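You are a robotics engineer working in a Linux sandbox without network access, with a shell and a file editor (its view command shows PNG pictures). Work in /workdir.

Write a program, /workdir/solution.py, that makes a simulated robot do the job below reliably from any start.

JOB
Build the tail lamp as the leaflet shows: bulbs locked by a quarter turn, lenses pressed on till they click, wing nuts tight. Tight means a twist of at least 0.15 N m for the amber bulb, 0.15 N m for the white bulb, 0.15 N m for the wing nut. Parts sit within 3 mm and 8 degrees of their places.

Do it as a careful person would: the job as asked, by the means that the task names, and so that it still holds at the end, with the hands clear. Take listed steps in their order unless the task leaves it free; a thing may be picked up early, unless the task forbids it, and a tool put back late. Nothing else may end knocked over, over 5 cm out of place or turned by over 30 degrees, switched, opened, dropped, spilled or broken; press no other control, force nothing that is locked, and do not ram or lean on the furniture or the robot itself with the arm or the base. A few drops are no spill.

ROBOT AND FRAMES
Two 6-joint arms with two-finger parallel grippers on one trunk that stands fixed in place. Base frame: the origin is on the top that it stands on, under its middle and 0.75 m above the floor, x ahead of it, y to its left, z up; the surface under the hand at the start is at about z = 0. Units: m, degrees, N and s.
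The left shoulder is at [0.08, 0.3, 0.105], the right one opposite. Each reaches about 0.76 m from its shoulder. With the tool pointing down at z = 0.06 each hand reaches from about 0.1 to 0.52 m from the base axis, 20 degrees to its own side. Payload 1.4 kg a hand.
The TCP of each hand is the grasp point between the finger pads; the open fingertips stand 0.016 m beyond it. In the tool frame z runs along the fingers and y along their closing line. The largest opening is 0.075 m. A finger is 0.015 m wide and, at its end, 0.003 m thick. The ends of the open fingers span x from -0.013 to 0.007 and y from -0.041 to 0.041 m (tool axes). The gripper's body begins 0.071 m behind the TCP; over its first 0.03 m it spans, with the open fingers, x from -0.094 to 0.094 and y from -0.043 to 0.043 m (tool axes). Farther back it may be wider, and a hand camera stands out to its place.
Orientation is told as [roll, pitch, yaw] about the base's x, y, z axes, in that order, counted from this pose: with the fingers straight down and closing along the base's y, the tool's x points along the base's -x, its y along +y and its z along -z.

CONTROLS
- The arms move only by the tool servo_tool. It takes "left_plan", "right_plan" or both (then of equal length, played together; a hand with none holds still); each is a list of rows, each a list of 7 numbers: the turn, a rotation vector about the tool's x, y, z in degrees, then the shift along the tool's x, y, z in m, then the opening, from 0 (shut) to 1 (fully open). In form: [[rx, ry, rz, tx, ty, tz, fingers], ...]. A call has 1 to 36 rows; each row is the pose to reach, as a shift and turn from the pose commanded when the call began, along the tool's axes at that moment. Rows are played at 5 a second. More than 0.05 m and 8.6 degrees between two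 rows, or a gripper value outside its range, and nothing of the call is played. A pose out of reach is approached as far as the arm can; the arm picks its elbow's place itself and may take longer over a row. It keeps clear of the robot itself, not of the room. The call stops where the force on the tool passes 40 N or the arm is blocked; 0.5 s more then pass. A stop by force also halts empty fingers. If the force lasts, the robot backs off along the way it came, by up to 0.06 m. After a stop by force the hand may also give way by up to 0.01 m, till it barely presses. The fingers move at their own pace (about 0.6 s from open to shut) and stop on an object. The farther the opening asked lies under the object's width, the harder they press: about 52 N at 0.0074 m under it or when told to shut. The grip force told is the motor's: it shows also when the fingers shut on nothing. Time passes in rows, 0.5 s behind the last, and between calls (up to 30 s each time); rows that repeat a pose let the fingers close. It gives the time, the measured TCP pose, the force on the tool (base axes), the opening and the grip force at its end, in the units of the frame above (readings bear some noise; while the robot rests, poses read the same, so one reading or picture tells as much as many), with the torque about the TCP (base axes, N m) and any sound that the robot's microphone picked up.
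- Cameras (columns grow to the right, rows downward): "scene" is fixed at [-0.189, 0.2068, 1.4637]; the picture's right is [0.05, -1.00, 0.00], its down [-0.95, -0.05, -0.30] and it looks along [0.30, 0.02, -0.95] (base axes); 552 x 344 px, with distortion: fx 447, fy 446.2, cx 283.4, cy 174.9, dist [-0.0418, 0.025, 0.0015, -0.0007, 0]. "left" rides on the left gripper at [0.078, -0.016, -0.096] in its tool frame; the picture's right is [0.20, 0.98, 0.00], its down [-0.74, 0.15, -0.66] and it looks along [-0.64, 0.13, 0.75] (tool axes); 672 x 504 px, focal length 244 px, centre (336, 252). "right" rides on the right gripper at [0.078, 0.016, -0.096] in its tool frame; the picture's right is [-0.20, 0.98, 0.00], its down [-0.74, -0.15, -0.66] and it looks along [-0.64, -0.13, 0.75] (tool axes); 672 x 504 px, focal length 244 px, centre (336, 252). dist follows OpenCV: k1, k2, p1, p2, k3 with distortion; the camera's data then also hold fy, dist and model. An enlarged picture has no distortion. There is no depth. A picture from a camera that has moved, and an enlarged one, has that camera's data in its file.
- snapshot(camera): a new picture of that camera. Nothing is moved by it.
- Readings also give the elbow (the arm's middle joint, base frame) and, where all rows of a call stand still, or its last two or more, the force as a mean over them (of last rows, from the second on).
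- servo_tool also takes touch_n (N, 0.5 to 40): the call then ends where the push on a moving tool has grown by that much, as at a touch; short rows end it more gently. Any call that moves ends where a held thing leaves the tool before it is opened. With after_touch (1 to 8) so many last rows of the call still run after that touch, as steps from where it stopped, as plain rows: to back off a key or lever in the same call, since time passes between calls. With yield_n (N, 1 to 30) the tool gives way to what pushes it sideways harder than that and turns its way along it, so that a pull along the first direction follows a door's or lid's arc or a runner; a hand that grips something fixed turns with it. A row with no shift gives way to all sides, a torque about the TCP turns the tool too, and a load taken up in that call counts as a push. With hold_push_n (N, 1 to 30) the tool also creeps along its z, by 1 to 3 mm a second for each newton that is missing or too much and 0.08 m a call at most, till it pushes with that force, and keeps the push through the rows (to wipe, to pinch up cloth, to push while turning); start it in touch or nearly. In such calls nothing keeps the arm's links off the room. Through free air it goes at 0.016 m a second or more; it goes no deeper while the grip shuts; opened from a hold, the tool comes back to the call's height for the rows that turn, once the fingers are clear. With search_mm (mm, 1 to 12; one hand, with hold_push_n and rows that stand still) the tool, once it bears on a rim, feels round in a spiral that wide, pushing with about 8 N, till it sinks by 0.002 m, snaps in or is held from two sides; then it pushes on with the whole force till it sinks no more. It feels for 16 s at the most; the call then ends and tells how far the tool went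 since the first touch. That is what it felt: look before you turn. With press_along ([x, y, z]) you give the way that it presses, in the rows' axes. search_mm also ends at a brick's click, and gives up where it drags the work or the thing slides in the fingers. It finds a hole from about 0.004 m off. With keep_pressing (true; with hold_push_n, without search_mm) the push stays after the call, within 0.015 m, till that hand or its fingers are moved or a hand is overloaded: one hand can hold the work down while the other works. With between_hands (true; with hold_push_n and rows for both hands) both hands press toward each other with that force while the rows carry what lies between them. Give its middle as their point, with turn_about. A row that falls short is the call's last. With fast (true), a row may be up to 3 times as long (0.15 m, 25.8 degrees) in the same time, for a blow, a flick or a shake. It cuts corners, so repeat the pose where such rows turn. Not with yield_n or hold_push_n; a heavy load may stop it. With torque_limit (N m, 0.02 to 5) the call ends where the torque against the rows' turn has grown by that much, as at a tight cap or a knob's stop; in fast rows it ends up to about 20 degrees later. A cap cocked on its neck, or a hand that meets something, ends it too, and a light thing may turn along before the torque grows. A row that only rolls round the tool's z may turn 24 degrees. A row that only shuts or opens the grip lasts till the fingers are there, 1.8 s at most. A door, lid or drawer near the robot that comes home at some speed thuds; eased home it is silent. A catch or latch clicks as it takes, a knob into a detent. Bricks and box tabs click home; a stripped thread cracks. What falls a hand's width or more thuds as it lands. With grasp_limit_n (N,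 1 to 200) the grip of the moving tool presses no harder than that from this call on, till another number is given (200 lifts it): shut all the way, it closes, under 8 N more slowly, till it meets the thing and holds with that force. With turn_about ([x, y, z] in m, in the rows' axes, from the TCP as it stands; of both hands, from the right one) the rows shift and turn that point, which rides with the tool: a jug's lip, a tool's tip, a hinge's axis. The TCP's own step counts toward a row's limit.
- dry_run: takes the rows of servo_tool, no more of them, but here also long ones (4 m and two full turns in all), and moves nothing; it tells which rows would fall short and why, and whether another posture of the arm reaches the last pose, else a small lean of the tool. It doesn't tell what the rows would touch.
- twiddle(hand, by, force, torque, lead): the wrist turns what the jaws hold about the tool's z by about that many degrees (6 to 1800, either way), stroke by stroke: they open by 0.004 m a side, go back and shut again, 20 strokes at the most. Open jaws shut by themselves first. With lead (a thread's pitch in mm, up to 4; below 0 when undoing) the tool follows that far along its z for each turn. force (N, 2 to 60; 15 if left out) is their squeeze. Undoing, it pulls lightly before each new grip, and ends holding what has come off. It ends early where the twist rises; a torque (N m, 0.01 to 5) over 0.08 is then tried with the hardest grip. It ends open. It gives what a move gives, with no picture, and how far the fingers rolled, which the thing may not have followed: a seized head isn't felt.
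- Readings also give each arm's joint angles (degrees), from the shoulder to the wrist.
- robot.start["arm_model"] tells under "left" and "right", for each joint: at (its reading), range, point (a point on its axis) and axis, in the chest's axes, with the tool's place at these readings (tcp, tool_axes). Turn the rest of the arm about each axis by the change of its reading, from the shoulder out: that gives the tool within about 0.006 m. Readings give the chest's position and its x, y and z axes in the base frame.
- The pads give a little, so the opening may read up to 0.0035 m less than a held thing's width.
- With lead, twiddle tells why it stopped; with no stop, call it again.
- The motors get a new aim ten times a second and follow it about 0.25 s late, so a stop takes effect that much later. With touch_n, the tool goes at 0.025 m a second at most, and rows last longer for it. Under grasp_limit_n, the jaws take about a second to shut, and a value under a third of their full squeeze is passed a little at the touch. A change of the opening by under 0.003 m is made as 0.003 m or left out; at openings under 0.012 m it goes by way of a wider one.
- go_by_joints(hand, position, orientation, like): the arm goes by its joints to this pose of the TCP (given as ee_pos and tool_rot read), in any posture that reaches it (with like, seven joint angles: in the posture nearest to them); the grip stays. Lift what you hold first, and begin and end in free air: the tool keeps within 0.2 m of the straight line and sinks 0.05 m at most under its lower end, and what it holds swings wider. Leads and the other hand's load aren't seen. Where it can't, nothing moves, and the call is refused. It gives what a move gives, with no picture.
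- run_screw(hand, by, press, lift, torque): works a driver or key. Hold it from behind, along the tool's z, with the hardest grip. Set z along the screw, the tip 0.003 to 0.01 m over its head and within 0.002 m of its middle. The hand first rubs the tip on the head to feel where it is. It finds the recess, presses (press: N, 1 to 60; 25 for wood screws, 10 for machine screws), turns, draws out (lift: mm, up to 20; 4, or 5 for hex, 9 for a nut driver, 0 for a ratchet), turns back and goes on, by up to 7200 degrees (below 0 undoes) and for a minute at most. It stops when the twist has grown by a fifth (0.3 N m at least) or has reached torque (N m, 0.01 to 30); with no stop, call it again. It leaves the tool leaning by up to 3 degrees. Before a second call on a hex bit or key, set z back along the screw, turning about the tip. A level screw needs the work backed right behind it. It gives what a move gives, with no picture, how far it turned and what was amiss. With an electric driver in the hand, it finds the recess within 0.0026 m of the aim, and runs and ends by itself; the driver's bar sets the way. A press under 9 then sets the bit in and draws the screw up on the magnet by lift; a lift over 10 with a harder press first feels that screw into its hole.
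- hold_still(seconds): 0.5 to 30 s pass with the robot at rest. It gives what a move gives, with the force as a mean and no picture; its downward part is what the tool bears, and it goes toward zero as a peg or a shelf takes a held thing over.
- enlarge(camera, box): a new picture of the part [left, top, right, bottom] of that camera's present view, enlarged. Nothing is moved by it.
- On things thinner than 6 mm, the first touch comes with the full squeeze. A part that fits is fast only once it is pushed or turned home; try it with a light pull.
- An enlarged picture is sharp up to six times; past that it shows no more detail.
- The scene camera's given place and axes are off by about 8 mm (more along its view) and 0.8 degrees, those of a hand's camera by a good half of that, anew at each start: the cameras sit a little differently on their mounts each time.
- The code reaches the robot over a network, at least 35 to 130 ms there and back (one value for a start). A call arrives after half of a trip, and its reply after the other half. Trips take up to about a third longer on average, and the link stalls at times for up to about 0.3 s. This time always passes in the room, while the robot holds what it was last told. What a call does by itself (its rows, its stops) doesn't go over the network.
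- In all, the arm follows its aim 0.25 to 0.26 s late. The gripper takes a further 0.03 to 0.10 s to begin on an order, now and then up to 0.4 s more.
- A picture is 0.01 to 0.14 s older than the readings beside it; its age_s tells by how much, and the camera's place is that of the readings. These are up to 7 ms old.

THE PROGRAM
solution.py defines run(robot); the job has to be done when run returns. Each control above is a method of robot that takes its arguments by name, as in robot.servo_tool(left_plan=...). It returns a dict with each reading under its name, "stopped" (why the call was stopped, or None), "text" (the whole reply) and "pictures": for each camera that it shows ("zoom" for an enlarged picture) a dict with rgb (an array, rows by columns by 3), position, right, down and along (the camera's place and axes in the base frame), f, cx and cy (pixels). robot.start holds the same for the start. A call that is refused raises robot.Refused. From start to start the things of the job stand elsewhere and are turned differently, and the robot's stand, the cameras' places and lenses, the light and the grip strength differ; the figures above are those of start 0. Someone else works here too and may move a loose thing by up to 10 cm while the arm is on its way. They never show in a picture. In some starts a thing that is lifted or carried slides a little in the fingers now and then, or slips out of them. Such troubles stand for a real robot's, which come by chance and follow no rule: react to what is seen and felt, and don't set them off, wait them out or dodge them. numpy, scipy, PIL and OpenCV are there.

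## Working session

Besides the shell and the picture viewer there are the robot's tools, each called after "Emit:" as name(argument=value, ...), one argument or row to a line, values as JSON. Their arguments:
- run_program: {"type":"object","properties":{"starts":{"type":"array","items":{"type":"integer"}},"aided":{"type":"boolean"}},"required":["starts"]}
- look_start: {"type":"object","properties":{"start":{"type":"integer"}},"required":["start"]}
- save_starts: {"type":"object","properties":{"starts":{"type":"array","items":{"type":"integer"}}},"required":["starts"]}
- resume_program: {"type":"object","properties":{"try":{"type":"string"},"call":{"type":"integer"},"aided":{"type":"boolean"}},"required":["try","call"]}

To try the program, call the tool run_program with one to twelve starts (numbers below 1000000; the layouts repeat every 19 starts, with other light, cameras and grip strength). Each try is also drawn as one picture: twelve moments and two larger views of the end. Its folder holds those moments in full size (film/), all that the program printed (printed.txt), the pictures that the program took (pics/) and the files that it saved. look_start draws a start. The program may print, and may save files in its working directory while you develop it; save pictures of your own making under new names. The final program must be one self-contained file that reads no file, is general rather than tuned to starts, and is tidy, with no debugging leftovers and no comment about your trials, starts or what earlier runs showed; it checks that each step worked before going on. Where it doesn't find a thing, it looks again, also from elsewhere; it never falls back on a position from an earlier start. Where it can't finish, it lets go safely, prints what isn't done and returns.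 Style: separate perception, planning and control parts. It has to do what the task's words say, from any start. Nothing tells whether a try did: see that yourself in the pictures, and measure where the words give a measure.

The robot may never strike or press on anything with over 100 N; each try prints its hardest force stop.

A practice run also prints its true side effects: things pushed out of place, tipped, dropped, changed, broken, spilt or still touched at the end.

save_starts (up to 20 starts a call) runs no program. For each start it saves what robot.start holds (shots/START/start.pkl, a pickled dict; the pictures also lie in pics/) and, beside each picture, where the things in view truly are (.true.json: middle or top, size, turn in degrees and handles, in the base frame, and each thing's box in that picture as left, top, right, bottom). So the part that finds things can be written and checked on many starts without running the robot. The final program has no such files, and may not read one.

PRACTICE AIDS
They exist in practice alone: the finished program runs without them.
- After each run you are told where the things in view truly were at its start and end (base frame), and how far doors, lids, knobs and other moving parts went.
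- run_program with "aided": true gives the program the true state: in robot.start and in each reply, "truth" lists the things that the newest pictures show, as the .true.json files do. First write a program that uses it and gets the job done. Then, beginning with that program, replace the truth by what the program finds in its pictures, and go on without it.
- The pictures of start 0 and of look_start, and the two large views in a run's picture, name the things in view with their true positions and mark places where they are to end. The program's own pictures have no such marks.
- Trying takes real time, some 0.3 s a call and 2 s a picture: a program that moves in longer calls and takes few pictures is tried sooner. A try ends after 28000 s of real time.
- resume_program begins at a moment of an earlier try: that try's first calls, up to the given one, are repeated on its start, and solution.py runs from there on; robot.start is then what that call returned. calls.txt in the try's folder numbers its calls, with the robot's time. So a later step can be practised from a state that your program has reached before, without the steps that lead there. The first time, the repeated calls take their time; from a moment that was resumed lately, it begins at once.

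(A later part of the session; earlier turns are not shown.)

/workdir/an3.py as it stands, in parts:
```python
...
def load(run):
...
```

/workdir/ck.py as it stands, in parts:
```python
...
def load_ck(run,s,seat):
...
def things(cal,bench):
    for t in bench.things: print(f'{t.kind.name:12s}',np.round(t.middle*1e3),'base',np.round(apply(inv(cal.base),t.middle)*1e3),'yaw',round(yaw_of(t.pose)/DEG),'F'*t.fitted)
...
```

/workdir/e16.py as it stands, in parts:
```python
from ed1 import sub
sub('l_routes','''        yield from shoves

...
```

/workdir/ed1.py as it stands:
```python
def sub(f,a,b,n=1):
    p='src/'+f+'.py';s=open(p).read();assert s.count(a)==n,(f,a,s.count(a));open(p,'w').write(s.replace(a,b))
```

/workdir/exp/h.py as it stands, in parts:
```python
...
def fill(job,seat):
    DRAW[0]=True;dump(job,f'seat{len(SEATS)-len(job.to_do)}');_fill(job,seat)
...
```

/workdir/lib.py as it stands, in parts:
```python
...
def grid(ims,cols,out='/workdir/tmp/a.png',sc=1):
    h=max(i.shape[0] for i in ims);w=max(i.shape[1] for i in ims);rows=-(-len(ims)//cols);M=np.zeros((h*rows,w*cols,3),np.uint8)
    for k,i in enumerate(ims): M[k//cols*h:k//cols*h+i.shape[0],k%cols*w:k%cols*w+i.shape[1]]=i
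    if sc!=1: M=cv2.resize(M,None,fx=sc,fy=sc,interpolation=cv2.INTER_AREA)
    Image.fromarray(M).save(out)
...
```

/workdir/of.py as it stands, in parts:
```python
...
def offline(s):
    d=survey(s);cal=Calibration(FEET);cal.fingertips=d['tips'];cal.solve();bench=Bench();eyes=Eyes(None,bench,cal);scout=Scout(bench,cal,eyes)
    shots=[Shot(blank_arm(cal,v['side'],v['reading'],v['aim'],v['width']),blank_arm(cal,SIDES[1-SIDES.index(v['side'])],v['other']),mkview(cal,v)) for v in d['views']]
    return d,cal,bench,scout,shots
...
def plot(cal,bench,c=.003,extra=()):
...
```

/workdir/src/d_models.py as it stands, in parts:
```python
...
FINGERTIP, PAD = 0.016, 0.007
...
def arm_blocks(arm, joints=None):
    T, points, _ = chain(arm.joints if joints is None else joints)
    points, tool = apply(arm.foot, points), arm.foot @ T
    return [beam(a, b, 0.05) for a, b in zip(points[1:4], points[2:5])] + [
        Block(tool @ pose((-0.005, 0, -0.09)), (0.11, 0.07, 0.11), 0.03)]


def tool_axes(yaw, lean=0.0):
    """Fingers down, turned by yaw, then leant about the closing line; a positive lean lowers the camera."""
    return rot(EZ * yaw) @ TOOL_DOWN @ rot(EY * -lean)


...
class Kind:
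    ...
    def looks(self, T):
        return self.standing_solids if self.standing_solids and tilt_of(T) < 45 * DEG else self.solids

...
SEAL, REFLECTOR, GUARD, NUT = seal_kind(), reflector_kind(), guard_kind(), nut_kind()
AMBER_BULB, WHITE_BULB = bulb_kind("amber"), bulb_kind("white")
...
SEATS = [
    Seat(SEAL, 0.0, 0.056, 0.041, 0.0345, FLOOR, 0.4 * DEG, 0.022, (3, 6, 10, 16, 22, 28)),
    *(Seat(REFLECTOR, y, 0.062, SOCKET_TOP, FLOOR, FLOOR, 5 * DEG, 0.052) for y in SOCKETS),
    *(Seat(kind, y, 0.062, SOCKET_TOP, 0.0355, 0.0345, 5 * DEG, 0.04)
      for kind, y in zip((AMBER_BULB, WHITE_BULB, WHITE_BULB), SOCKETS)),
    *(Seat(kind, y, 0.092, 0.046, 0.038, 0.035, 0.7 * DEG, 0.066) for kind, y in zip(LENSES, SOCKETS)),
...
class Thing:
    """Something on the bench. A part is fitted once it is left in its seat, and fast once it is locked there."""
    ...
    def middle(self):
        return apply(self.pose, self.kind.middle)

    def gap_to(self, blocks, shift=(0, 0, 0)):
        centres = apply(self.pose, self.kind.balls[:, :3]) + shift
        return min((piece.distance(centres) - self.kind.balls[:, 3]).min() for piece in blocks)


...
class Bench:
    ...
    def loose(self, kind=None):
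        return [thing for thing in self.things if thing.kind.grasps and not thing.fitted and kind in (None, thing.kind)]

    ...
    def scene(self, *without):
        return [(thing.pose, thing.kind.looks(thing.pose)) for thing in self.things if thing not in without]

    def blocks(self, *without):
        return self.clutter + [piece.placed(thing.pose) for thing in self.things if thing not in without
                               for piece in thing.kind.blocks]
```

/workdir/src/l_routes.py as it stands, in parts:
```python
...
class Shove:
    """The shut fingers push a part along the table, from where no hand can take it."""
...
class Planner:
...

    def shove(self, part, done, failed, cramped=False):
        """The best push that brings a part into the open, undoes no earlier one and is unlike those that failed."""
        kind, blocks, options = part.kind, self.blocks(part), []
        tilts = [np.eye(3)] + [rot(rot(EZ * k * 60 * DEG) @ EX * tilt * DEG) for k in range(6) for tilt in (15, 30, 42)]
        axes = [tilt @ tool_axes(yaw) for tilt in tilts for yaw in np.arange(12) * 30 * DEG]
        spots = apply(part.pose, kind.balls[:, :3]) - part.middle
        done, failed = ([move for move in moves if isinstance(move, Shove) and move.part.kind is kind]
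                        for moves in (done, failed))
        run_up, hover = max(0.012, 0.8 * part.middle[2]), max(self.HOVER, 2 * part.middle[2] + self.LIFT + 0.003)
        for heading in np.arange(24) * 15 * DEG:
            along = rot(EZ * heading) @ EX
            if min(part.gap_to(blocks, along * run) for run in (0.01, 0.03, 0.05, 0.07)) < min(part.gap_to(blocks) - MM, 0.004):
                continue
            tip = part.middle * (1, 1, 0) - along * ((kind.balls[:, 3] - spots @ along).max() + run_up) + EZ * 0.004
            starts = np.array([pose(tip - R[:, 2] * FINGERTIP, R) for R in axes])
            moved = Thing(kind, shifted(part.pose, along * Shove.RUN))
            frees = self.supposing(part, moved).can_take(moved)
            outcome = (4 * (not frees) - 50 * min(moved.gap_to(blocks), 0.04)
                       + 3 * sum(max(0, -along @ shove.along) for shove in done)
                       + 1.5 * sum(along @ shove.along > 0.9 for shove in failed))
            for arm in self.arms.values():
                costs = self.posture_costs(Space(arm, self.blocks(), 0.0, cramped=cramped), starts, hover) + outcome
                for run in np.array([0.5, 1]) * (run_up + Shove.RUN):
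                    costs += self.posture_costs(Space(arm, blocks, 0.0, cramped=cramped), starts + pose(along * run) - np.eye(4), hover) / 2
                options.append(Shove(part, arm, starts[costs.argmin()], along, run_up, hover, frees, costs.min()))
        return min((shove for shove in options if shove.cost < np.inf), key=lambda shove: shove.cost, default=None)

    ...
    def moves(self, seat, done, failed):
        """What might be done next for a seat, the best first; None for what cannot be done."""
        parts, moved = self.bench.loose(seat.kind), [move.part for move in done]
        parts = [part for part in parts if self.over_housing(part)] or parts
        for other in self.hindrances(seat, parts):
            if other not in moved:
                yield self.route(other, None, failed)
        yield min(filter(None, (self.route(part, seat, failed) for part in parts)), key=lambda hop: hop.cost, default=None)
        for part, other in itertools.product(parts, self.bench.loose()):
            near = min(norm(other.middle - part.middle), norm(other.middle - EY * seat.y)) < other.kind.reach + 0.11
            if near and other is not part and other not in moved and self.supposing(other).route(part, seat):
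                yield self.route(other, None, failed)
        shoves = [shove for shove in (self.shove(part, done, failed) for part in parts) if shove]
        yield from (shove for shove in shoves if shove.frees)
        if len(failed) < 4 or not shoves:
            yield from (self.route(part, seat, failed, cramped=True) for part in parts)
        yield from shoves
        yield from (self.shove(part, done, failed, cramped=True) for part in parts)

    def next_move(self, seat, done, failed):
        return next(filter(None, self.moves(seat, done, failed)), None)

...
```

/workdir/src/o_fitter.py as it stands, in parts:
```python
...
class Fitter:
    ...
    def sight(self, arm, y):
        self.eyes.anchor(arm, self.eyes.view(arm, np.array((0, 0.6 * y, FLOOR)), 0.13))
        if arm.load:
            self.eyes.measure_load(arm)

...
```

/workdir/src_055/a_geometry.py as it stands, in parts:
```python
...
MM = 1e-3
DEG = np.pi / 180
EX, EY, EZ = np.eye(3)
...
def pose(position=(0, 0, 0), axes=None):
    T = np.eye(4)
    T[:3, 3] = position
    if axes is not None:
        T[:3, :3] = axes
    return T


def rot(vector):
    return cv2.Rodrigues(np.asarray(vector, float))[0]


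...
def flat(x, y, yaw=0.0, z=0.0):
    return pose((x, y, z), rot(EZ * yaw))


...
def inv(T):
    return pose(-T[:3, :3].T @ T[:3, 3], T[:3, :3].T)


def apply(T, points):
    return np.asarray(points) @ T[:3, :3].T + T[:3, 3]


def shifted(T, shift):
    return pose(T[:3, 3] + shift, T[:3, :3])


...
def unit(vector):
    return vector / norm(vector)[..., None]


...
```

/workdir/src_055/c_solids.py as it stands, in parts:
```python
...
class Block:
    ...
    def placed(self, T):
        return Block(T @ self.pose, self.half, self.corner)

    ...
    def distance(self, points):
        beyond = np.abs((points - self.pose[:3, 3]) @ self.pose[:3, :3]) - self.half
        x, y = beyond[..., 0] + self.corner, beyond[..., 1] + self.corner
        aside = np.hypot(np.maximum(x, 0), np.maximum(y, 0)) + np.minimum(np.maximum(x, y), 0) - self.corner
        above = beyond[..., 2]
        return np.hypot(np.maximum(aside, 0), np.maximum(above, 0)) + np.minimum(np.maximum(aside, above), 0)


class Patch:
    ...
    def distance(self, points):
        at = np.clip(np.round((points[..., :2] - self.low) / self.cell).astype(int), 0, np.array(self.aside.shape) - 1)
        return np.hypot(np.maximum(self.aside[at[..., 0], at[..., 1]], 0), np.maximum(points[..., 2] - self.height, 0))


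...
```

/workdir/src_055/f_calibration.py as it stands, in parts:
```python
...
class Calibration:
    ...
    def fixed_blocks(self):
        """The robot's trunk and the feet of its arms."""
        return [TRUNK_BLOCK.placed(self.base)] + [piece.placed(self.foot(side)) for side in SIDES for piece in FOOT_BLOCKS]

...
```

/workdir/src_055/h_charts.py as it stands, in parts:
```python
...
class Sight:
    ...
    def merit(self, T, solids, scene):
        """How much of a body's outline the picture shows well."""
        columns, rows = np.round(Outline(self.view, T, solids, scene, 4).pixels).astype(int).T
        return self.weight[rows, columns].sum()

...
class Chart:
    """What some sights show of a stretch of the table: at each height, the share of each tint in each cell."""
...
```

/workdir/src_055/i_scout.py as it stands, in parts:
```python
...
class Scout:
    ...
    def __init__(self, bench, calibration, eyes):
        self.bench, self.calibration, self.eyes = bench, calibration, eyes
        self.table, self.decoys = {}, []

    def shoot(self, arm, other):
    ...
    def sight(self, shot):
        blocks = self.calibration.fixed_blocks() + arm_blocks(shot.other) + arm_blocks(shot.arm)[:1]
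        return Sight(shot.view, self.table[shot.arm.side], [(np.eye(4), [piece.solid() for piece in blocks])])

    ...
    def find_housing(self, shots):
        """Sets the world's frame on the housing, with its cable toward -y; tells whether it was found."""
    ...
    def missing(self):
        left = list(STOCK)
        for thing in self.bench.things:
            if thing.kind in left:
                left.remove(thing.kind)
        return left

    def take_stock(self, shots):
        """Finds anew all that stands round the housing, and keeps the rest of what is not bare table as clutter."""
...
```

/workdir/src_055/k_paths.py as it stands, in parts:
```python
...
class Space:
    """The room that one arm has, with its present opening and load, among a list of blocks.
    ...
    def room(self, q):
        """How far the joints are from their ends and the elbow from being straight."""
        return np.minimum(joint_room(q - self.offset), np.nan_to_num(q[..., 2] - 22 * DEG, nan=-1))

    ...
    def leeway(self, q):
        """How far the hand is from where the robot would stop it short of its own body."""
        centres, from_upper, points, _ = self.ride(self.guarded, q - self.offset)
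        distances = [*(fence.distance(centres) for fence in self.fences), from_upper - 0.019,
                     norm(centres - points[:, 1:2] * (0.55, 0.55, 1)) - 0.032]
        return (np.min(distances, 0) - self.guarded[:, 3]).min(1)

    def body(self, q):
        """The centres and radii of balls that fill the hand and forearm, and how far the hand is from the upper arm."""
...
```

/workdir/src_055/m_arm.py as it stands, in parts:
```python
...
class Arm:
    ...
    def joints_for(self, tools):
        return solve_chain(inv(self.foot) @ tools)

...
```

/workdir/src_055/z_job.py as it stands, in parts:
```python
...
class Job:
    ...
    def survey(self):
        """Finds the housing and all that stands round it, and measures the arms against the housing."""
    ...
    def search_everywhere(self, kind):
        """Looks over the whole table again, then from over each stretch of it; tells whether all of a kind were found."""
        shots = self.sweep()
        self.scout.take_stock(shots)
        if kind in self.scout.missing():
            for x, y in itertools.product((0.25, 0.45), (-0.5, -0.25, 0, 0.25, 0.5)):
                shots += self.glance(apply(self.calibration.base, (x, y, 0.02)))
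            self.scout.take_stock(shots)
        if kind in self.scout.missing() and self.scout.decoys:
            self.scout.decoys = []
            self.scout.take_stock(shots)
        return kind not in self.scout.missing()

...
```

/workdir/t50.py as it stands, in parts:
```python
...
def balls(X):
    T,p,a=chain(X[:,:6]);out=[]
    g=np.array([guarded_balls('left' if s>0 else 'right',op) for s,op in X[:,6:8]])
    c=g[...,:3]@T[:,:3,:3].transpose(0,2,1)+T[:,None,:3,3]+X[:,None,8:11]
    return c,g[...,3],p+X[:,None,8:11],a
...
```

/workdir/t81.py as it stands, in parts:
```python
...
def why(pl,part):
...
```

View /workdir/tmp/a.png

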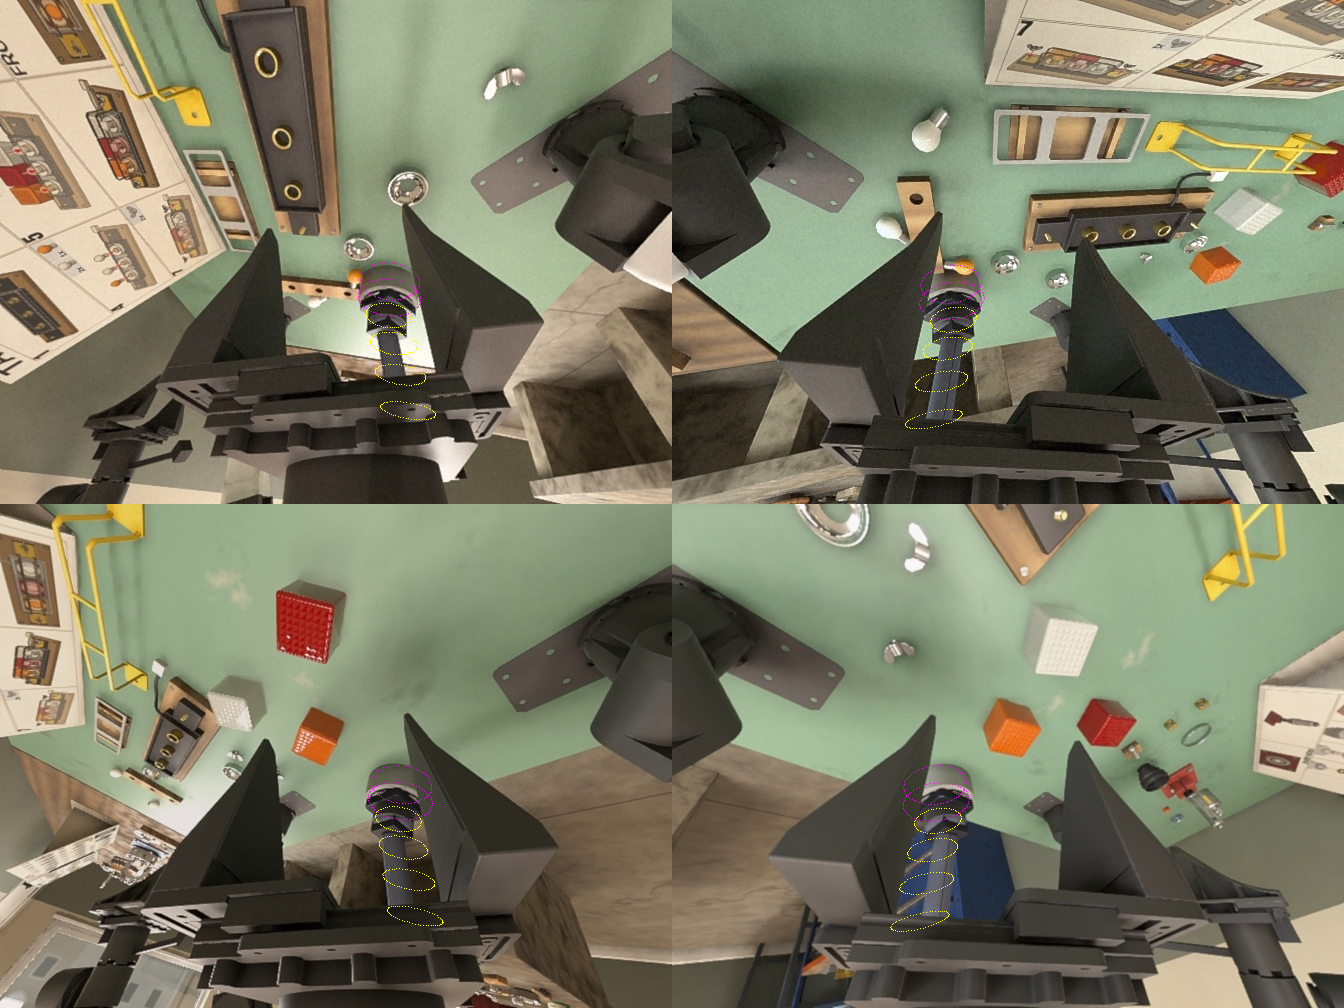

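```bash
cd /workdir && sed -n 1,58p src/d_models.py; sed -n 100,188p src/d_models.py; sed -n 330,376p src/d_models.py
```

```text
# ======================================================================================
# Models of the gripper, the station and the parts
# ======================================================================================

FULL_OPENING = 0.075
FINGERTIP, PAD = 0.016, 0.007
# Cuts through a finger, in mm: height over its tip, least and greatest x, inner and outer face from the pad.
FINGER_CUTS = MM * np.array([(0, -3.8, 3.7, 0.6, 2.0), (2, -6.5, 6.3, 0, 2.9), (20, -20, 6.5, 0, 6),
                             (44, -39, 7, 1, 13.5), (58, -65, 7, 1.5, 22), (71, -88, 8, 2, 30)])


def finger_solids(side):
    def cut(height, back, front, inner, outer):
        return [(x, side * y, FINGERTIP - height) for x in (back, front) for y in (inner, outer)]
    cuts = [cut(*row) for row in FINGER_CUTS]
    return [Solid(sum(cuts[:3], []), "finger")] + [Solid(a + b, "finger", False) for a, b in zip(cuts[2:], cuts[3:])]


FINGERS = {side: finger_solids(side) for side in (-1, 1)}
PALM = [Solid(slab(0.045, 0.056, -0.1, -0.064, -0.04), "finger", False)]


def gripper_scene(width):
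    """The gripper's solids in the tool frame."""
    return [(pose(EY * side * width / 2), solids) for side, solids in FINGERS.items()] + [(np.eye(4), PALM)]


def gripper_balls(width):
    """Balls that fill the gripper, in the tool frame; those far from the fingertips have room to spare."""
    rows = []
    for height in MM * np.array([1.5, 7, 14, 22, 31, 41, 52, 63]):
        back, front, _, outer = (np.interp(height, FINGER_CUTS[:, 0], FINGER_CUTS[:, k]) for k in range(1, 5))
        back, front, radius = min(back, -PAD), max(front, PAD), outer / 2
        rows += [beads((back + radius, side * (width / 2 + radius), FINGERTIP - height),
                       (front - radius, side * (width / 2 + radius), FINGERTIP - height),
                       radius + height / 30, max(5 * MM, 1.6 * radius)) for side in (-1, 1)]
    rows += [beads((-0.078, y, -0.074), (-0.006, y, -0.074), 0.02, 0.025) for y in (-0.04, -0.014, 0.014, 0.04)]
    rows += [beads((-0.044, 0, -0.105), (-0.044, 0, -0.135), 0.038, 0.03),
             beads((0.0, 0, -0.12), (0.06, 0, -0.108), 0.018, 0.02),
             beads((0.086, -0.016, -0.105), (0.086, 0.016, -0.105), 0.024, 0.04)]
    return np.vstack(rows)


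def guarded_balls(side, width):
    """The hand with the room round it that the robot keeps clear of its own body."""
    outward = -1 if side == "left" else 1
    body = MM * np.array([(85, 18 * outward, -112, 39), (42, 10 * outward, -114, 33), (-45, 0, -172, 54), (-34, 0, -78, 68)])
    finger = MM * np.array([(0, 1, 3, 34), (-34, 5, -33, 38), (-77, 10, -64, 44), (-4, 15, -60, 39)]) + (0, width / 2, 0, 0)
    return np.vstack([body, finger, finger * (1, -1, 1, 1)])


# The world is the housing's frame: origin on the table under its middle, y toward the amber end, z up.
BOARD_TOP, FLOOR, WALL_TOP, SOCKET_TOP, STUD_TOP = 0.018, 0.032, 0.042, 0.046, 0.045
SOCKETS, STUDS = (0.062, 0.0, -0.062), (0.126, -0.126)
WALL_CUT = [(0.0035, FLOOR - MM), (0.0035, 0.04), (0.002, 0.0419), (0, 0.0419), (0, FLOOR - MM)]
CABLE_WAY = MM * np.array([(33, -70, 24), (48, -69, 19), (60, -80, 6), (70, -105, 3), (70, -135, 4)])
class Grasp:
    """The tool's pose in a part's frame, the width that it holds and the opening on the way there."""
    tool: np.ndarray
    width: float
    opening: float
    fitting: bool = True
    cost: float = 0.0


def pinch(at, depth, yaw, lean, width, opening, bank=0, aside=0.0, rest=np.eye(4), **more):
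    """A grasp whose pads meet at a point, with the fingertips so far beyond it and so far aside.

    Angles are in degrees and count from the upright as the part lies in the given rest.
    """
    axes = rest[:3, :3].T @ tool_axes(yaw * DEG, lean * DEG) @ rot(EX * bank * DEG)
    return Grasp(pose(at - axes @ (aside - depth / 6, 0, FINGERTIP - depth), axes), width, opening, **more)


@dataclass(eq=False)
class Kind:
    """A kind of thing. Its frame has the origin in the middle of its underside as it is fitted, z up.

    It is looked for in its rests, and may be put down in its stops. Only parts have grasps.
    A part that is screwed in also has grasps to turn it with, in the order of their lean.
    """
    name: str
    solids: list
    blocks: list
    folds: int
    balls: np.ndarray = None
    grasps: list = ()
    squeeze: float = 0.0
    rests: list = (np.eye(4),)
    stops: list = (np.eye(4),)
    standing_solids: list = None
    front: list = None
    turning_grasps: list = ()

    def __post_init__(self):
        points = np.vstack([solid.points for solid in self.solids])
        self.middle = (points.min(0) + points.max(0)) / 2
        self.reach = norm(points - self.middle).max()

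    def looks(self, T):
        return self.standing_solids if self.standing_solids and tilt_of(T) < 45 * DEG else self.solids

    def period(self, T):
        """After what turn about the upright it looks the same again."""
        return 2 * np.pi if tilt_of(T) > 30 * DEG else 2 * np.pi / self.folds if self.folds else 0.0

    def headings(self, T, step):
        """T turned about the upright through the origin, step by step, till it looks the same again."""
        return [flat(0, 0, yaw) @ T for yaw in np.arange(0, max(self.period(T) - DEG, DEG), step)]

    def twins(self, T):
        """The poses in which the part looks the same as in T; no folds means that it is round."""
        if not self.folds and tilt_of(T) > 30 * DEG:
            across = unit(np.cross(EZ, T[:3, 2]))
            return np.array([pose(T[:3, 3], np.c_[np.cross(y, T[:3, 2]), y, T[:3, 2]]) for y in (across, -across)])
        count = self.folds or 24
        return np.array([T @ flat(0, 0, 2 * np.pi * k / count) for k in range(count)])

    @staticmethod
    def teeters(T):
        return 10 * DEG < tilt_of(T) < 30 * DEG

    def settled(self, T):
        """How a part comes to rest that is let go on the table: from a small tilt it rights itself."""
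        return flat(*T[:2, 3], yaw_of(T)) if self.teeters(T) else T


def seal_kind():
    bars = [(0.0022, 0.087, x, 0) for x in (-0.026, 0.026)] + [(0.025, 0.0022, 0, y) for y in (-0.088, 0.088)]
    bars += [(0.027, 0.0073, 0, y) for y in (-0.031, 0.031)]
    rim = [(-0.026, -0.088, 0.0015), (0.026, -0.088, 0.0015), (0.026, 0.088, 0.0015), (-0.026, 0.088, 0.0015)]
    return Kind("seal", [Solid(slab(a, b, 0, 0.003, x, y), "rubber") for a, b, x, y in bars],
                [block(a, b, 0, 0.003, x, y) for a, b, x, y in bars], 2,
                np.vstack([beads(a, b, 0.002, 0.015) for a, b in zip(rim, rim[1:] + rim[:1])]),
                [pinch((0, y, 0.0015), depth, 0, lean, 0.014, 0.026, cost=cost) for depth, cost in ((0.004, 0), (0.0005, 8))
                 for y in (-0.031, 0.031) for lean in (0, 10, 20, 30)], 30, [pose(EZ * 0.012), np.eye(4)])


def reflector_kind():
    ring = lathe([(0.016, 0.007)], sides=10)
    looks = [Solid(lathe([(0.023, 0), (0.023, 0.014)]), "steel", False), Rim(0.023, 0.014), Rim(0.0218, 0.014),
             Rim(0.0104, 0.003, (-0.69, 0.72)), Rim(0.023, 0, (1, 0))]
    return Kind("reflector", looks, [post(0.023, 0, 0.014)], 0, np.c_[ring, np.full(10, 0.007)],
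                [pinch((0, 0, 0.0105), 0.0042 - abs(lean) / 3e4, 0, lean, 0.046, 0.062, fitting=abs(lean) < 20)
                 for lean in (0, 15, -15, 30, -30, 42)], 30)

    @property
    def middle(self):
        return apply(self.pose, self.kind.middle)

    def gap_to(self, blocks, shift=(0, 0, 0)):
        centres = apply(self.pose, self.kind.balls[:, :3]) + shift
        return min((piece.distance(centres) - self.kind.balls[:, 3]).min() for piece in blocks)


@dataclass
class Load:
    """A part in the fingers: where it was taken, and its pose in the tool's frame as gripped and as last seen."""
    part: Thing
    grasp: Grasp
    origin: np.ndarray
    gripped: np.ndarray
    pose: np.ndarray
    width: float


class Bench:
    """What is known to stand on the table, and what else has to be kept clear of."""

    def __init__(self):
        self.housing = Thing(LAMP, np.eye(4))
        self.things = [self.housing]
        self.top, self.clutter = None, []

    def changed(self, without, *added):
        bench = copy.copy(self)
        bench.things = [thing for thing in self.things if thing is not without] + list(added)
        return bench

    def loose(self, kind=None):
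        return [thing for thing in self.things if thing.kind.grasps and not thing.fitted and kind in (None, thing.kind)]

    def part_in(self, seat):
        return next((thing for thing in self.things if thing.fitted and thing.kind is seat.kind
                     and abs(thing.pose[1, 3] - seat.y) < 0.01), None)

    def scene(self, *without):
        return [(thing.pose, thing.kind.looks(thing.pose)) for thing in self.things if thing not in without]

    def blocks(self, *without):
        return self.clutter + [piece.placed(thing.pose) for thing in self.things if thing not in without
                               for piece in thing.kind.blocks]
```

```bash
cd /workdir && rm -rf src_056 && cp -r src src_056 && cat > e18.py <<'EOF'
from ed1 import sub
sub('l_routes','''    def shove(self, part, done, failed, cramped=False):
        """The best push that brings a part into the open, undoes no earlier one and is unlike those that failed."""
''','''    def shove(self, part, done, failed, cramped=False, height=4 * MM):
        """The best push that brings a part into the open, undoes no earlier one and is unlike those that failed.

        The fingertips go at the given height, over whatever is lower.
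        """
''')
sub('l_routes','''        spots = apply(part.pose, kind.balls[:, :3]) - part.middle
''','''        spots, radii = apply(part.pose, kind.balls[:, :3]), kind.balls[:, 3]
        met = spots[:, 2] + radii > height
''')
sub('l_routes','''        for heading in np.arange(24) * 15 * DEG:
            along = rot(EZ * heading) @ EX
''','''        for heading in np.arange(24) * 15 * DEG if met.any() else ():
            along = rot(EZ * heading) @ EX
''')
sub('l_routes','''            tip = part.middle * (1, 1, 0) - along * ((kind.balls[:, 3] - spots @ along).max() + run_up) + EZ * 0.004
''','''            behind = (radii - (spots - part.middle) @ along)[met].max() + run_up
            tip = part.middle * (1, 1, 0) - along * behind + EZ * height
''')
sub('l_routes','''        yield from (self.shove(part, done, failed, cramped=True) for part in parts)
''','''        yield from (self.shove(part, done, failed, True, height) for height in (4 * MM, 19 * MM) for part in parts)
''')
EOF
python3 e18.py && cat > t98.py <<'EOF'
from t81 import *
cal,bench,arms,pl=load_ck('054',94,4)
for a in arms.values(): a.correction=np.eye(4)
for t in bench.loose(REFLECTOR): t.pose=flat(0,-.062,0,.032);t.fitted=True
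p=Thing(AMBER_BULB,np.load('tmp/amber94.npy'));bench.things.append(p);seat=SEATS[4]
B=inv(cal.base)
print('gap',[round(p.gap_to([b])*1e3,1) for b in pl.blocks(p) if p.gap_to([b])<.02], [type(b).__name__ for b in pl.blocks(p) if p.gap_to([b])<.02])
if 'noclutter' in sys.argv: bench.clutter=bench.clutter[:1]
done=[]
for k in range(4):
    t=time.time();m=pl.next_move(seat,done,[]);print(type(m).__name__,round(time.time()-t),'s')
    if m is None: why(pl,p);break
    print('  ',m.arm.side,np.round(m.arm.joints_for(m.start)/DEG),round(m.cost,1),np.round(apply(B@m.start,EZ*FINGERTIP)*1e3),np.round((B@m.start)[:3,2],2))
    if not isinstance(m,Shove): print(m.final,m.grasp.opening);break
    print('   along',B[:3,:3]@m.along,m.frees);p.pose=shifted(p.pose,m.along*Shove.RUN);done.append(m)
grid([plot(cal,bench,.0015)],1)
EOF
python3 t98.py
```

```text
gap [np.float64(-5.0), np.float64(3.5), np.float64(-0.6)] ['Patch', 'Block', 'Block']
NoneType 8 s
left 121 [-63.  -0. 145.  31. -36. -99.] [('leeway', -19.6), ('trunk', -16.3), ('bulb holder3', -6.2)]
left 107 [-65.  25. 115.  57. -37. -39.] [('leeway', -23.9), ('housing0', -13.4), ('trunk', -4.8)]
left 101 [-80.  -7. 138.  33. -33.  60.] [('leeway', -23.9), ('trunk', -22.3), ('bulb holder3', -5.3)]
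left 65 [-69.  13. 124.  46. -28. -46.] [('leeway', -26.9), ('trunk', -7.5), ('clutter', -2.1)]
right 96 [ 79.  26. 100.  66.  38. -86.] [('trunk', -22.9), ('leeway', -22.3), ('housing0', -10.6)]
right 107 [ 67.  31. 105.  64.  35.  81.] [('leeway', -26.0), ('housing0', -13.4), ('trunk', -4.8)]
right 65 [ 73.  28. 103.  66.  22.  92.] [('leeway', -27.3), ('trunk', -7.5), ('clutter', -2.1)]
right 27 [ 84.  27.  96.  60.  18. -11.] [('leeway', -27.9), ('trunk', -16.6), ('clutter', 5.9)]
```

```bash
cd /workdir && python3 t98.py noclutter
```

```text
gap [np.float64(-5.0), np.float64(3.5), np.float64(-0.6)] ['Patch', 'Block', 'Block']
NoneType 10 s
left 121 [-63.  -0. 145.  31. -36. -99.] [('leeway', -19.6), ('trunk', -16.3), ('bulb holder3', -6.2)]
left 107 [-65.  25. 115.  57. -37. -39.] [('leeway', -23.9), ('housing0', -13.4), ('trunk', -4.8)]
left 101 [-80.  -7. 138.  33. -33.  60.] [('leeway', -23.9), ('trunk', -22.3), ('bulb holder3', -5.3)]
left 65 [-69.  13. 124.  46. -28. -46.] [('leeway', -26.9), ('trunk', -7.5), ('table', 6.4)]
right 96 [ 79.  26. 100.  66.  38. -86.] [('trunk', -22.9), ('leeway', -22.3), ('housing0', -10.6)]
right 107 [ 67.  31. 105.  64.  35.  81.] [('leeway', -26.0), ('housing0', -13.4), ('trunk', -4.8)]
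right 65 [ 73.  28. 103.  66.  22.  92.] [('leeway', -27.3), ('trunk', -7.5), ('table', 6.4)]
right 27 [ 84.  27.  96.  60.  18. -11.] [('leeway', -27.9), ('trunk', -16.6), ('table', 7.5)]
```

```bash
cd /workdir && python3 t98.py >/dev/null
```

```text
(no output)
```

View /workdir/tmp/a.png

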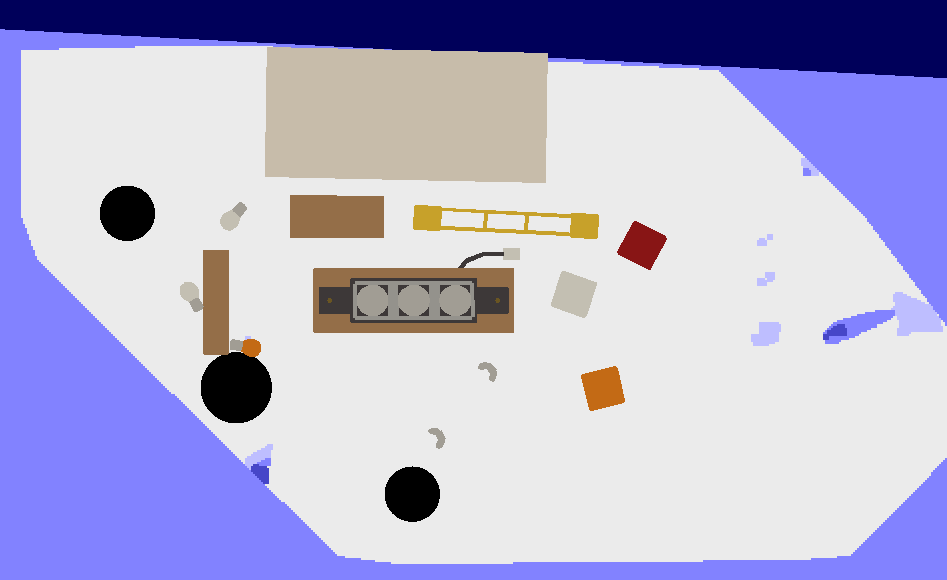

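```bash
cd /workdir && cat > t99.py <<'EOF'
from t81 import *
cal,bench,arms,pl=load_ck('054',94,4)
for a in arms.values(): a.correction=np.eye(4)
for t in bench.loose(REFLECTOR): t.pose=flat(0,-.062,0,.032);t.fitted=True
p=Thing(AMBER_BULB,np.load('tmp/amber94.npy'));bench.things.append(p);bench.clutter=bench.clutter[:1]
B=inv(cal.base)
groups={'trunk':cal.fixed_blocks()[:1],'feet':cal.fixed_blocks()[1:],**{t.kind.name+str(i):[b.placed(t.pose) for b in t.kind.blocks] for i,t in enumerate(bench.things)}}
tilts=[(k,t) for k in range(0,360,20) for t in (15,30,42,50,58)]
axes=np.array([rot(rot(EZ*k*DEG)@EX*t*DEG)@tool_axes(y*DEG) for k,t in tilts for y in range(0,360,15)]);lab=[(k,t,y) for k,t in tilts for y in range(0,360,15)]
globe=apply(p.pose,EZ*.033);ax=unit(p.pose[:3,2]*(1,1,0))
for off in (0,-15,15):
  along=rot(EZ*off*DEG)@ax;tip=globe*(1,1,0)-along*.025+EZ*.019
  for arm in arms.values():
    tools=np.array([pose(tip-R[:,2]*FINGERTIP,R) for R in axes]);sp=Space(arm,pl.blocks(),0.,cramped=True);worst=np.full(len(tools),9.);names=[None]*len(tools)
    for tag,sh in (('s',0*EZ),('h',EZ*.045),('m',along*.015),('e',along*.06)):
        q=arm.joints_for(tools+pose(sh)-np.eye(4));room=sp.room(q);ok=room>0;q=np.nan_to_num(q)
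        c,r,fu=sp.body(q);d={n:np.min([(b.distance(c)-r).min(1) for b in G],0) for n,G in groups.items() if tag in 'sh' or 'amber bulb' not in n};d['upper']=fu;d['leeway']=sp.leeway(q);d['table']=(c[...,2]-r).min(1);d['room']=np.where(ok,(room/DEG-2.5)*2e-3,-1)
        for n,v in d.items():
            for j in np.flatnonzero(v<worst): names[j]=n+':'+tag
            worst=np.minimum(worst,v)
    for j in np.argsort(-worst)[:4]: print(off,arm.side,lab[j],round(worst[j]*1e3,1),names[j],np.round(arm.joints_for(tools[j])/DEG))
EOF
python3 t99.py
```

```text
0 left (100, 58, 255) -4.9 leeway:s [-60. -13. 160.  -0. -51. -17.]
0 left (100, 50, 315) -5.3 leeway:s [-57. -10. 160.   6. -46. -68.]
0 left (100, 50, 300) -5.6 leeway:s [-59. -10. 158.   7. -46. -54.]
0 left (100, 58, 270) -5.9 housing0:e [-58. -10. 160.  -1. -52. -29.]
0 right (60, 30, 60) 0.6 leeway:m [ 83.  39.  79.  74.  28. -25.]
0 right (40, 42, 45) 0.4 amber bulb16:s [ 75.  34.  92.  63.  42. -17.]
0 right (60, 30, 45) 0.3 leeway:m [ 81.  40.  79.  74.  28. -12.]
0 right (40, 42, 30) 0.0 leeway:m [74. 35. 92. 62. 42. -4.]
-15 left (100, 58, 255) -1.6 leeway:m [-58. -13. 159.   2. -52. -14.]
-15 left (80, 50, 240) -2.2 leeway:m [-62.   2. 139.  32. -51.  10.]
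-15 left (100, 50, 300) -2.3 leeway:m [-57. -10. 158.  10. -46. -52.]
-15 left (100, 50, 315) -2.5 table:s [-55.  -9. 160.   8. -47. -65.]
-15 right (40, 42, 30) 1.8 amber bulb16:s [74. 36. 90. 64. 42. -5.]
-15 right (40, 42, 45) 1.3 amber bulb16:s [ 75.  35.  90.  64.  42. -18.]
-15 right (40, 30, 30) 1.2 leeway:e [78. 32. 92. 61. 30.  2.]
-15 right (40, 42, 75) 1.2 amber bulb16:s [ 77.  31.  93.  63.  42. -45.]
15 left (100, 58, 300) -10.8 leeway:s [-57.  -5. 163.  -8. -53. -57.]
15 left (100, 58, 285) -11.1 leeway:s [-58.  -8. 162.  -6. -52. -44.]
15 left (100, 58, 270) -11.5 leeway:s [-60. -10. 161.  -4. -51. -32.]
15 left (80, 58, 225) -11.8 leeway:s [-63.   2. 142.  25. -58.  21.]
15 right (40, 42, 75) -2.2 leeway:s [ 78.  29.  96.  61.  42. -44.]
15 right (60, 30, 45) -2.4 leeway:s [ 82.  39.  81.  73.  28. -11.]
15 right (60, 30, 60) -2.5 trunk:h [ 83.  38.  81.  73.  28. -24.]
15 right (40, 42, 60) -2.7 leeway:s [ 77.  31.  95.  61.  42. -30.]
```

```bash
cd /workdir && cat > t100.py <<'EOF'
from of import *
d,cal,bench,scout,shots=offline(56);scout.find_housing(shots);B=inv(cal.base)
c0=scout.confirm;cr=scout.credible;f0=Chart.find
def find(s,kind):
    r=f0(s,kind)
    if kind is AMBER_BULB: print('match',round(r[0],2),np.round(apply(B@r[1],kind.middle)*1e3),np.round((B@r[1])[:3,2],2))
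    return r
Chart.find=find
def cf(S,th):
    r=c0(S,th)
    if th.kind is AMBER_BULB:
        print('   confirm',round(r,2),np.round(apply(B,th.middle)*1e3),'cred',cr(S,th),'merits',np.sort([s.merit(th.pose,th.kind.looks(th.pose),bench.scene()) for s in S])[::-1][:6])
    return r
scout.confirm=cf;scout.take_stock(shots);print([k.name for k in scout.missing()])
T=np.load('tmp/amber94.npy');S=[scout.sight(h) for h in shots];th=Thing(AMBER_BULB,T);print('true');cf(S,th)
ims=[]
for s in S:
    v=s.view;l=apply(inv(v.pose),th.middle);uv=l[:2]/l[2]*v.focal+v.centre
    if l[2]>0 and (uv>10).all() and (uv<v.size-10).all():
        im=v.rgb.astype(np.float32)*np.where(s.weight>0,1,.55)[...,None];M=np.float32([[4,0,120-uv[0]*4],[0,4,120-uv[1]*4]]);ims.append(cv2.warpAffine(im.astype(np.uint8),M,(240,240)))
grid(ims,6)
EOF
python3 t100.py
```

```text
match 0.37 [59. 31. 11.] [ 0.42 -0.89  0.17]
   confirm 0.07 [59. 31. 11.] cred True merits [2.5  1.45 0.   0.   0.   0.  ]
match 0.21 [ 152. -257.   11.] [0.25 0.95 0.17]
   confirm 0.14 [ 152. -257.   11.] cred True merits [19.55 15.39 14.91 14.38 14.14 12.63]
match 0.21 [ 271. -240.   11.] [-0.09  0.98  0.17]
   confirm 0.12 [ 271. -240.   11.] cred True merits [18.11 13.32 11.34 11.14  7.96  7.13]
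match 0.19 [167. 181.  11.] [-0.98 -0.09  0.17]
   confirm 0.16 [167. 181.  11.] cred True merits [19.41 15.94 14.74 14.08 11.62  7.23]
match 0.18 [ 36. 139.  11.] [-0.09 -0.98  0.17]
   confirm 0.03 [ 36. 139.  11.] cred True merits [20.57 17.62  5.85  4.59  1.06  0.97]
match 0.17 [ 646. -446.   11.] [-0.98  0.09  0.17]
   confirm 0.22 [ 646. -446.   11.] cred True merits [4.68 3.85 1.13 0.43 0.24 0.  ]
['amber bulb']
true
   confirm 0.58 [40. 34. 11.] cred True merits [1.78 0.   0.   0.   0.   0.  ]
```

View /workdir/tmp/a.png

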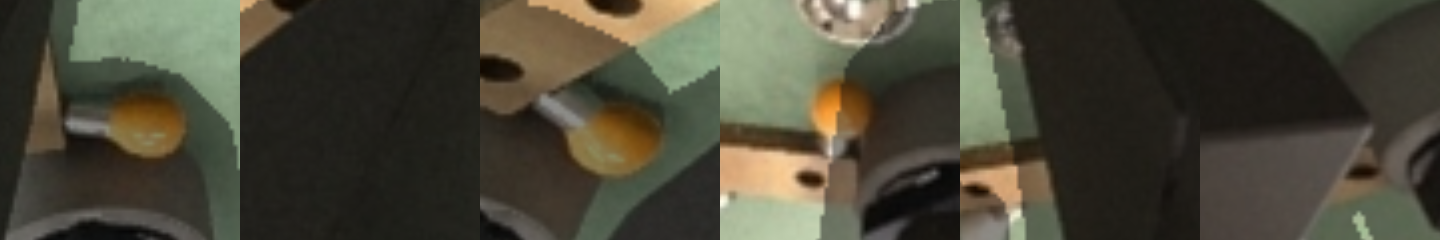

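```bash
cd /workdir && cat > e19.py <<'EOF'
from ed1 import sub
sub('l_routes','''cramped=False, height=4 * MM):''','''cramped=False, aside=0.0, height=4 * MM):''')
sub('l_routes','''        The fingertips go at the given height, over whatever is lower.
''','''        The fingertips go so far aside of its middle and at the given height, over whatever is lower.
''')
sub('l_routes','''            tip = part.middle * (1, 1, 0) - along * behind + EZ * height
''','''            tip = apply(flat(*part.middle[:2], heading), (-behind, aside, height))
''')
sub('l_routes','''        yield from (self.shove(part, done, failed, True, height) for height in (4 * MM, 19 * MM) for part in parts)
''','''        for aside, height in MM * np.array([(0, 4), (0, 19), (4, 19), (-4, 19)]):
            yield from (self.shove(part, done, failed, True, aside, height) for part in parts)
''')
sub('i_scout','''        self.table, self.decoys = {}, []
''','''        self.table, self.decoys, self.thorough = {}, [], False
''')
sub('i_scout','''        blocks = self.calibration.fixed_blocks() + arm_blocks(shot.other) + arm_blocks(shot.arm)[:1]
''','''        """A shot without what the robot hides. A thorough search also takes in what lies right against its feet."""
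        blocks = [piece.placed(pose(EZ * 0.045 * self.thorough)) for piece in self.calibration.fixed_blocks()]
        blocks += arm_blocks(shot.other) + arm_blocks(shot.arm)[:1]
''')
sub('z_job','''        if kind in self.scout.missing() and self.scout.decoys:
            self.scout.decoys = []
''','''        if kind in self.scout.missing():
            self.scout.decoys, self.scout.thorough = [], True
''')
EOF
python3 e19.py && python3 t98.py noclutter; sed -i 's/^scout.confirm=cf;scout.take_stock/scout.thorough=True;scout.confirm=cf;scout.take_stock/' t100.py; echo 'grid([plot(cal,bench,.0015)],1)' >> t100.py; python3 t100.py
```

```text
gap [np.float64(-5.0), np.float64(3.5), np.float64(-0.6)] ['Patch', 'Block', 'Block']
Shove 15 s
   right [ 83.  39.  79.  75.  28. -25.] 0.5 [34. 47. 19.] [-0.48 -0.13 -0.87]
   along [ 0.7  -0.71  0.  ] True
Hop 3 s
   left [-73.  16. 113.  46. -18. -19.] 9.9 [ 79. -10.   8.] [-0.25 -0.18 -0.95]
False 0.035
match 0.41 [48. 33. 11.] [ 0.81 -0.56  0.17]
   confirm 0.58 [46. 34. 11.] cred True merits [5.19 2.73 1.55 0.   0.   0.  ]
match 0.21 [ 152. -257.   11.] [0.25 0.95 0.17]
   confirm 0.14 [ 152. -257.   11.] cred True merits [19.55 15.39 14.91 14.38 14.14 12.63]
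match 0.21 [ 271. -240.   11.] [-0.09  0.98  0.17]
   confirm 0.12 [ 271. -240.   11.] cred True merits [18.11 13.32 11.34 11.14  7.96  7.13]
match 0.19 [167. 181.  11.] [-0.98 -0.09  0.17]
   confirm 0.16 [167. 181.  11.] cred True merits [19.41 15.94 14.74 14.08 11.62  7.23]
match 0.17 [ 646. -446.   11.] [-0.98  0.09  0.17]
   confirm 0.22 [ 646. -446.   11.] cred True merits [4.68 3.85 1.13 0.43 0.24 0.  ]
match 0.17 [ 38. 146.  11.] [0.09 0.98 0.17]
   confirm 0.2 [ 38. 146.  11.] cred True merits [18.79 18.36  9.76  6.42  2.97  1.63]
[]
true
   confirm 0.0 [40. 32. 11.] cred True merits [1.   0.74 0.64 0.   0.   0.  ]
```

Emit:
save_starts(
  starts=[151],
)

```text
start 151: the simulator could not run this start; take another
```

Emit:
save_starts(
  starts=[170],
)

```text
shots/170: start.pkl, pics/000_scene.true.json, pics/000_right.true.json, pics/000_left.true.json
```

Emit:
save_starts(
  starts=[189],
)

```text
start 189: the simulator could not run this start; take another
```

Emit:
save_starts(
  starts=[208],
)

```text
start 208: the simulator could not run this start; take another
```

Emit:
save_starts(
  starts=[227],
)

```text
start 227: the simulator could not run this start; take another
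```

```bash
cd /workdir && cat > exp/a18.py <<'EOF'
def experiment(job):
    job.survey();print([k.name for k in job.scout.missing()])
    while len(job.to_do)>8:
        job.fill(job.to_do[0]);job.to_do.pop(0)
    print('AMBER BULB DONE')
EOF
cat exp/h.py | tail -32; cat mk.py
```

```text
            return g
        setattr(cls,name,wrap_(getattr(cls,name)))
trace(Job,'fill','examine','search','search_everywhere','perform','fasten','reconsider','recover',pre=True);trace(Planner,'next_move');trace(Scout,'review','look_for','find_housing');trace(Eyes,'inspect','measure_heading')
trace(Hands,'close_on','come_down','put_down','sink','push','back_off','shove',st=True);trace(Arm,'settle');trace(Fitter,'line_up','goes_in','resists',st=True);trace(Fitter,'stroke','press_till_snap','gauge','press_seal','press_lens')
_follow=Arm.follow
def follow(arm,*a,**k):
    try: _follow(arm,*a,**k)
    finally:
        if k.get('free',True) and np.abs(arm.slack).max()>2.5*DEG: state(arm,'BIGSLACK')
Arm.follow=follow
_fill=Job.fill
def fill(job,seat):
    DRAW[0]=True;dump(job,f'seat{len(SEATS)-len(job.to_do)}');_fill(job,seat)
Job.fill=fill
_ts=Scout.take_stock
def take_stock(s,shots):
    d=DRAW[0];DRAW[0]=False;_ts(s,shots);DRAW[0]=d
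Scout.take_stock=take_stock
_Job=Job;_run=run
def experiment(job):
    if not CK: job.survey()
    job.assemble();print('BUILT')
def run(robot):
    job=Job(Tap(robot));t0=time.time();c0=time.process_time()
    try:
        if CK: restore(job,CK)
        experiment(job)
    except Trouble as e: P('STOPPED',e);print('STOPPED',e,len(job.to_do))
    except Exception: P(traceback.format_exc());print(traceback.format_exc()[-120:])
    try: job.withdraw()
    except Exception: P(traceback.format_exc())
    import resource;P('END rss',resource.getrusage(0).ru_maxrss//1024,'real',round(time.time()-t0),'cpu',round(time.process_time()-c0),{k:np.round(v).tolist() for k,v in Tap.use.items()});pickle.dump(REC,open('rec.pkl','wb'))
"""python3 mk.py [exp/x.py] [RUN_startS ckname]: builds the logged program, optionally with a checkpoint."""
import sys,glob,base64,build
ck=None;a=sys.argv[1:];ex=[x for x in a if x.endswith('.py')];a=[x for x in a if x not in ex]
if a:
    f=sorted(glob.glob(glob.glob(f'runs/{a[0]}*')[0]+f'/ck_*{a[1]}.bin'))[-1];print(f);ck=base64.b64encode(open(f,'rb').read()).decode()
s=build.build('exp/h.py',*ex)+f'\nCK={ck!r}\n'
compile(s,'solution.py','exec');open('solution.py','w').write(s)
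```

```bash
cd /workdir && python3 mk.py exp/a18.py
```

```text
(no output)
```

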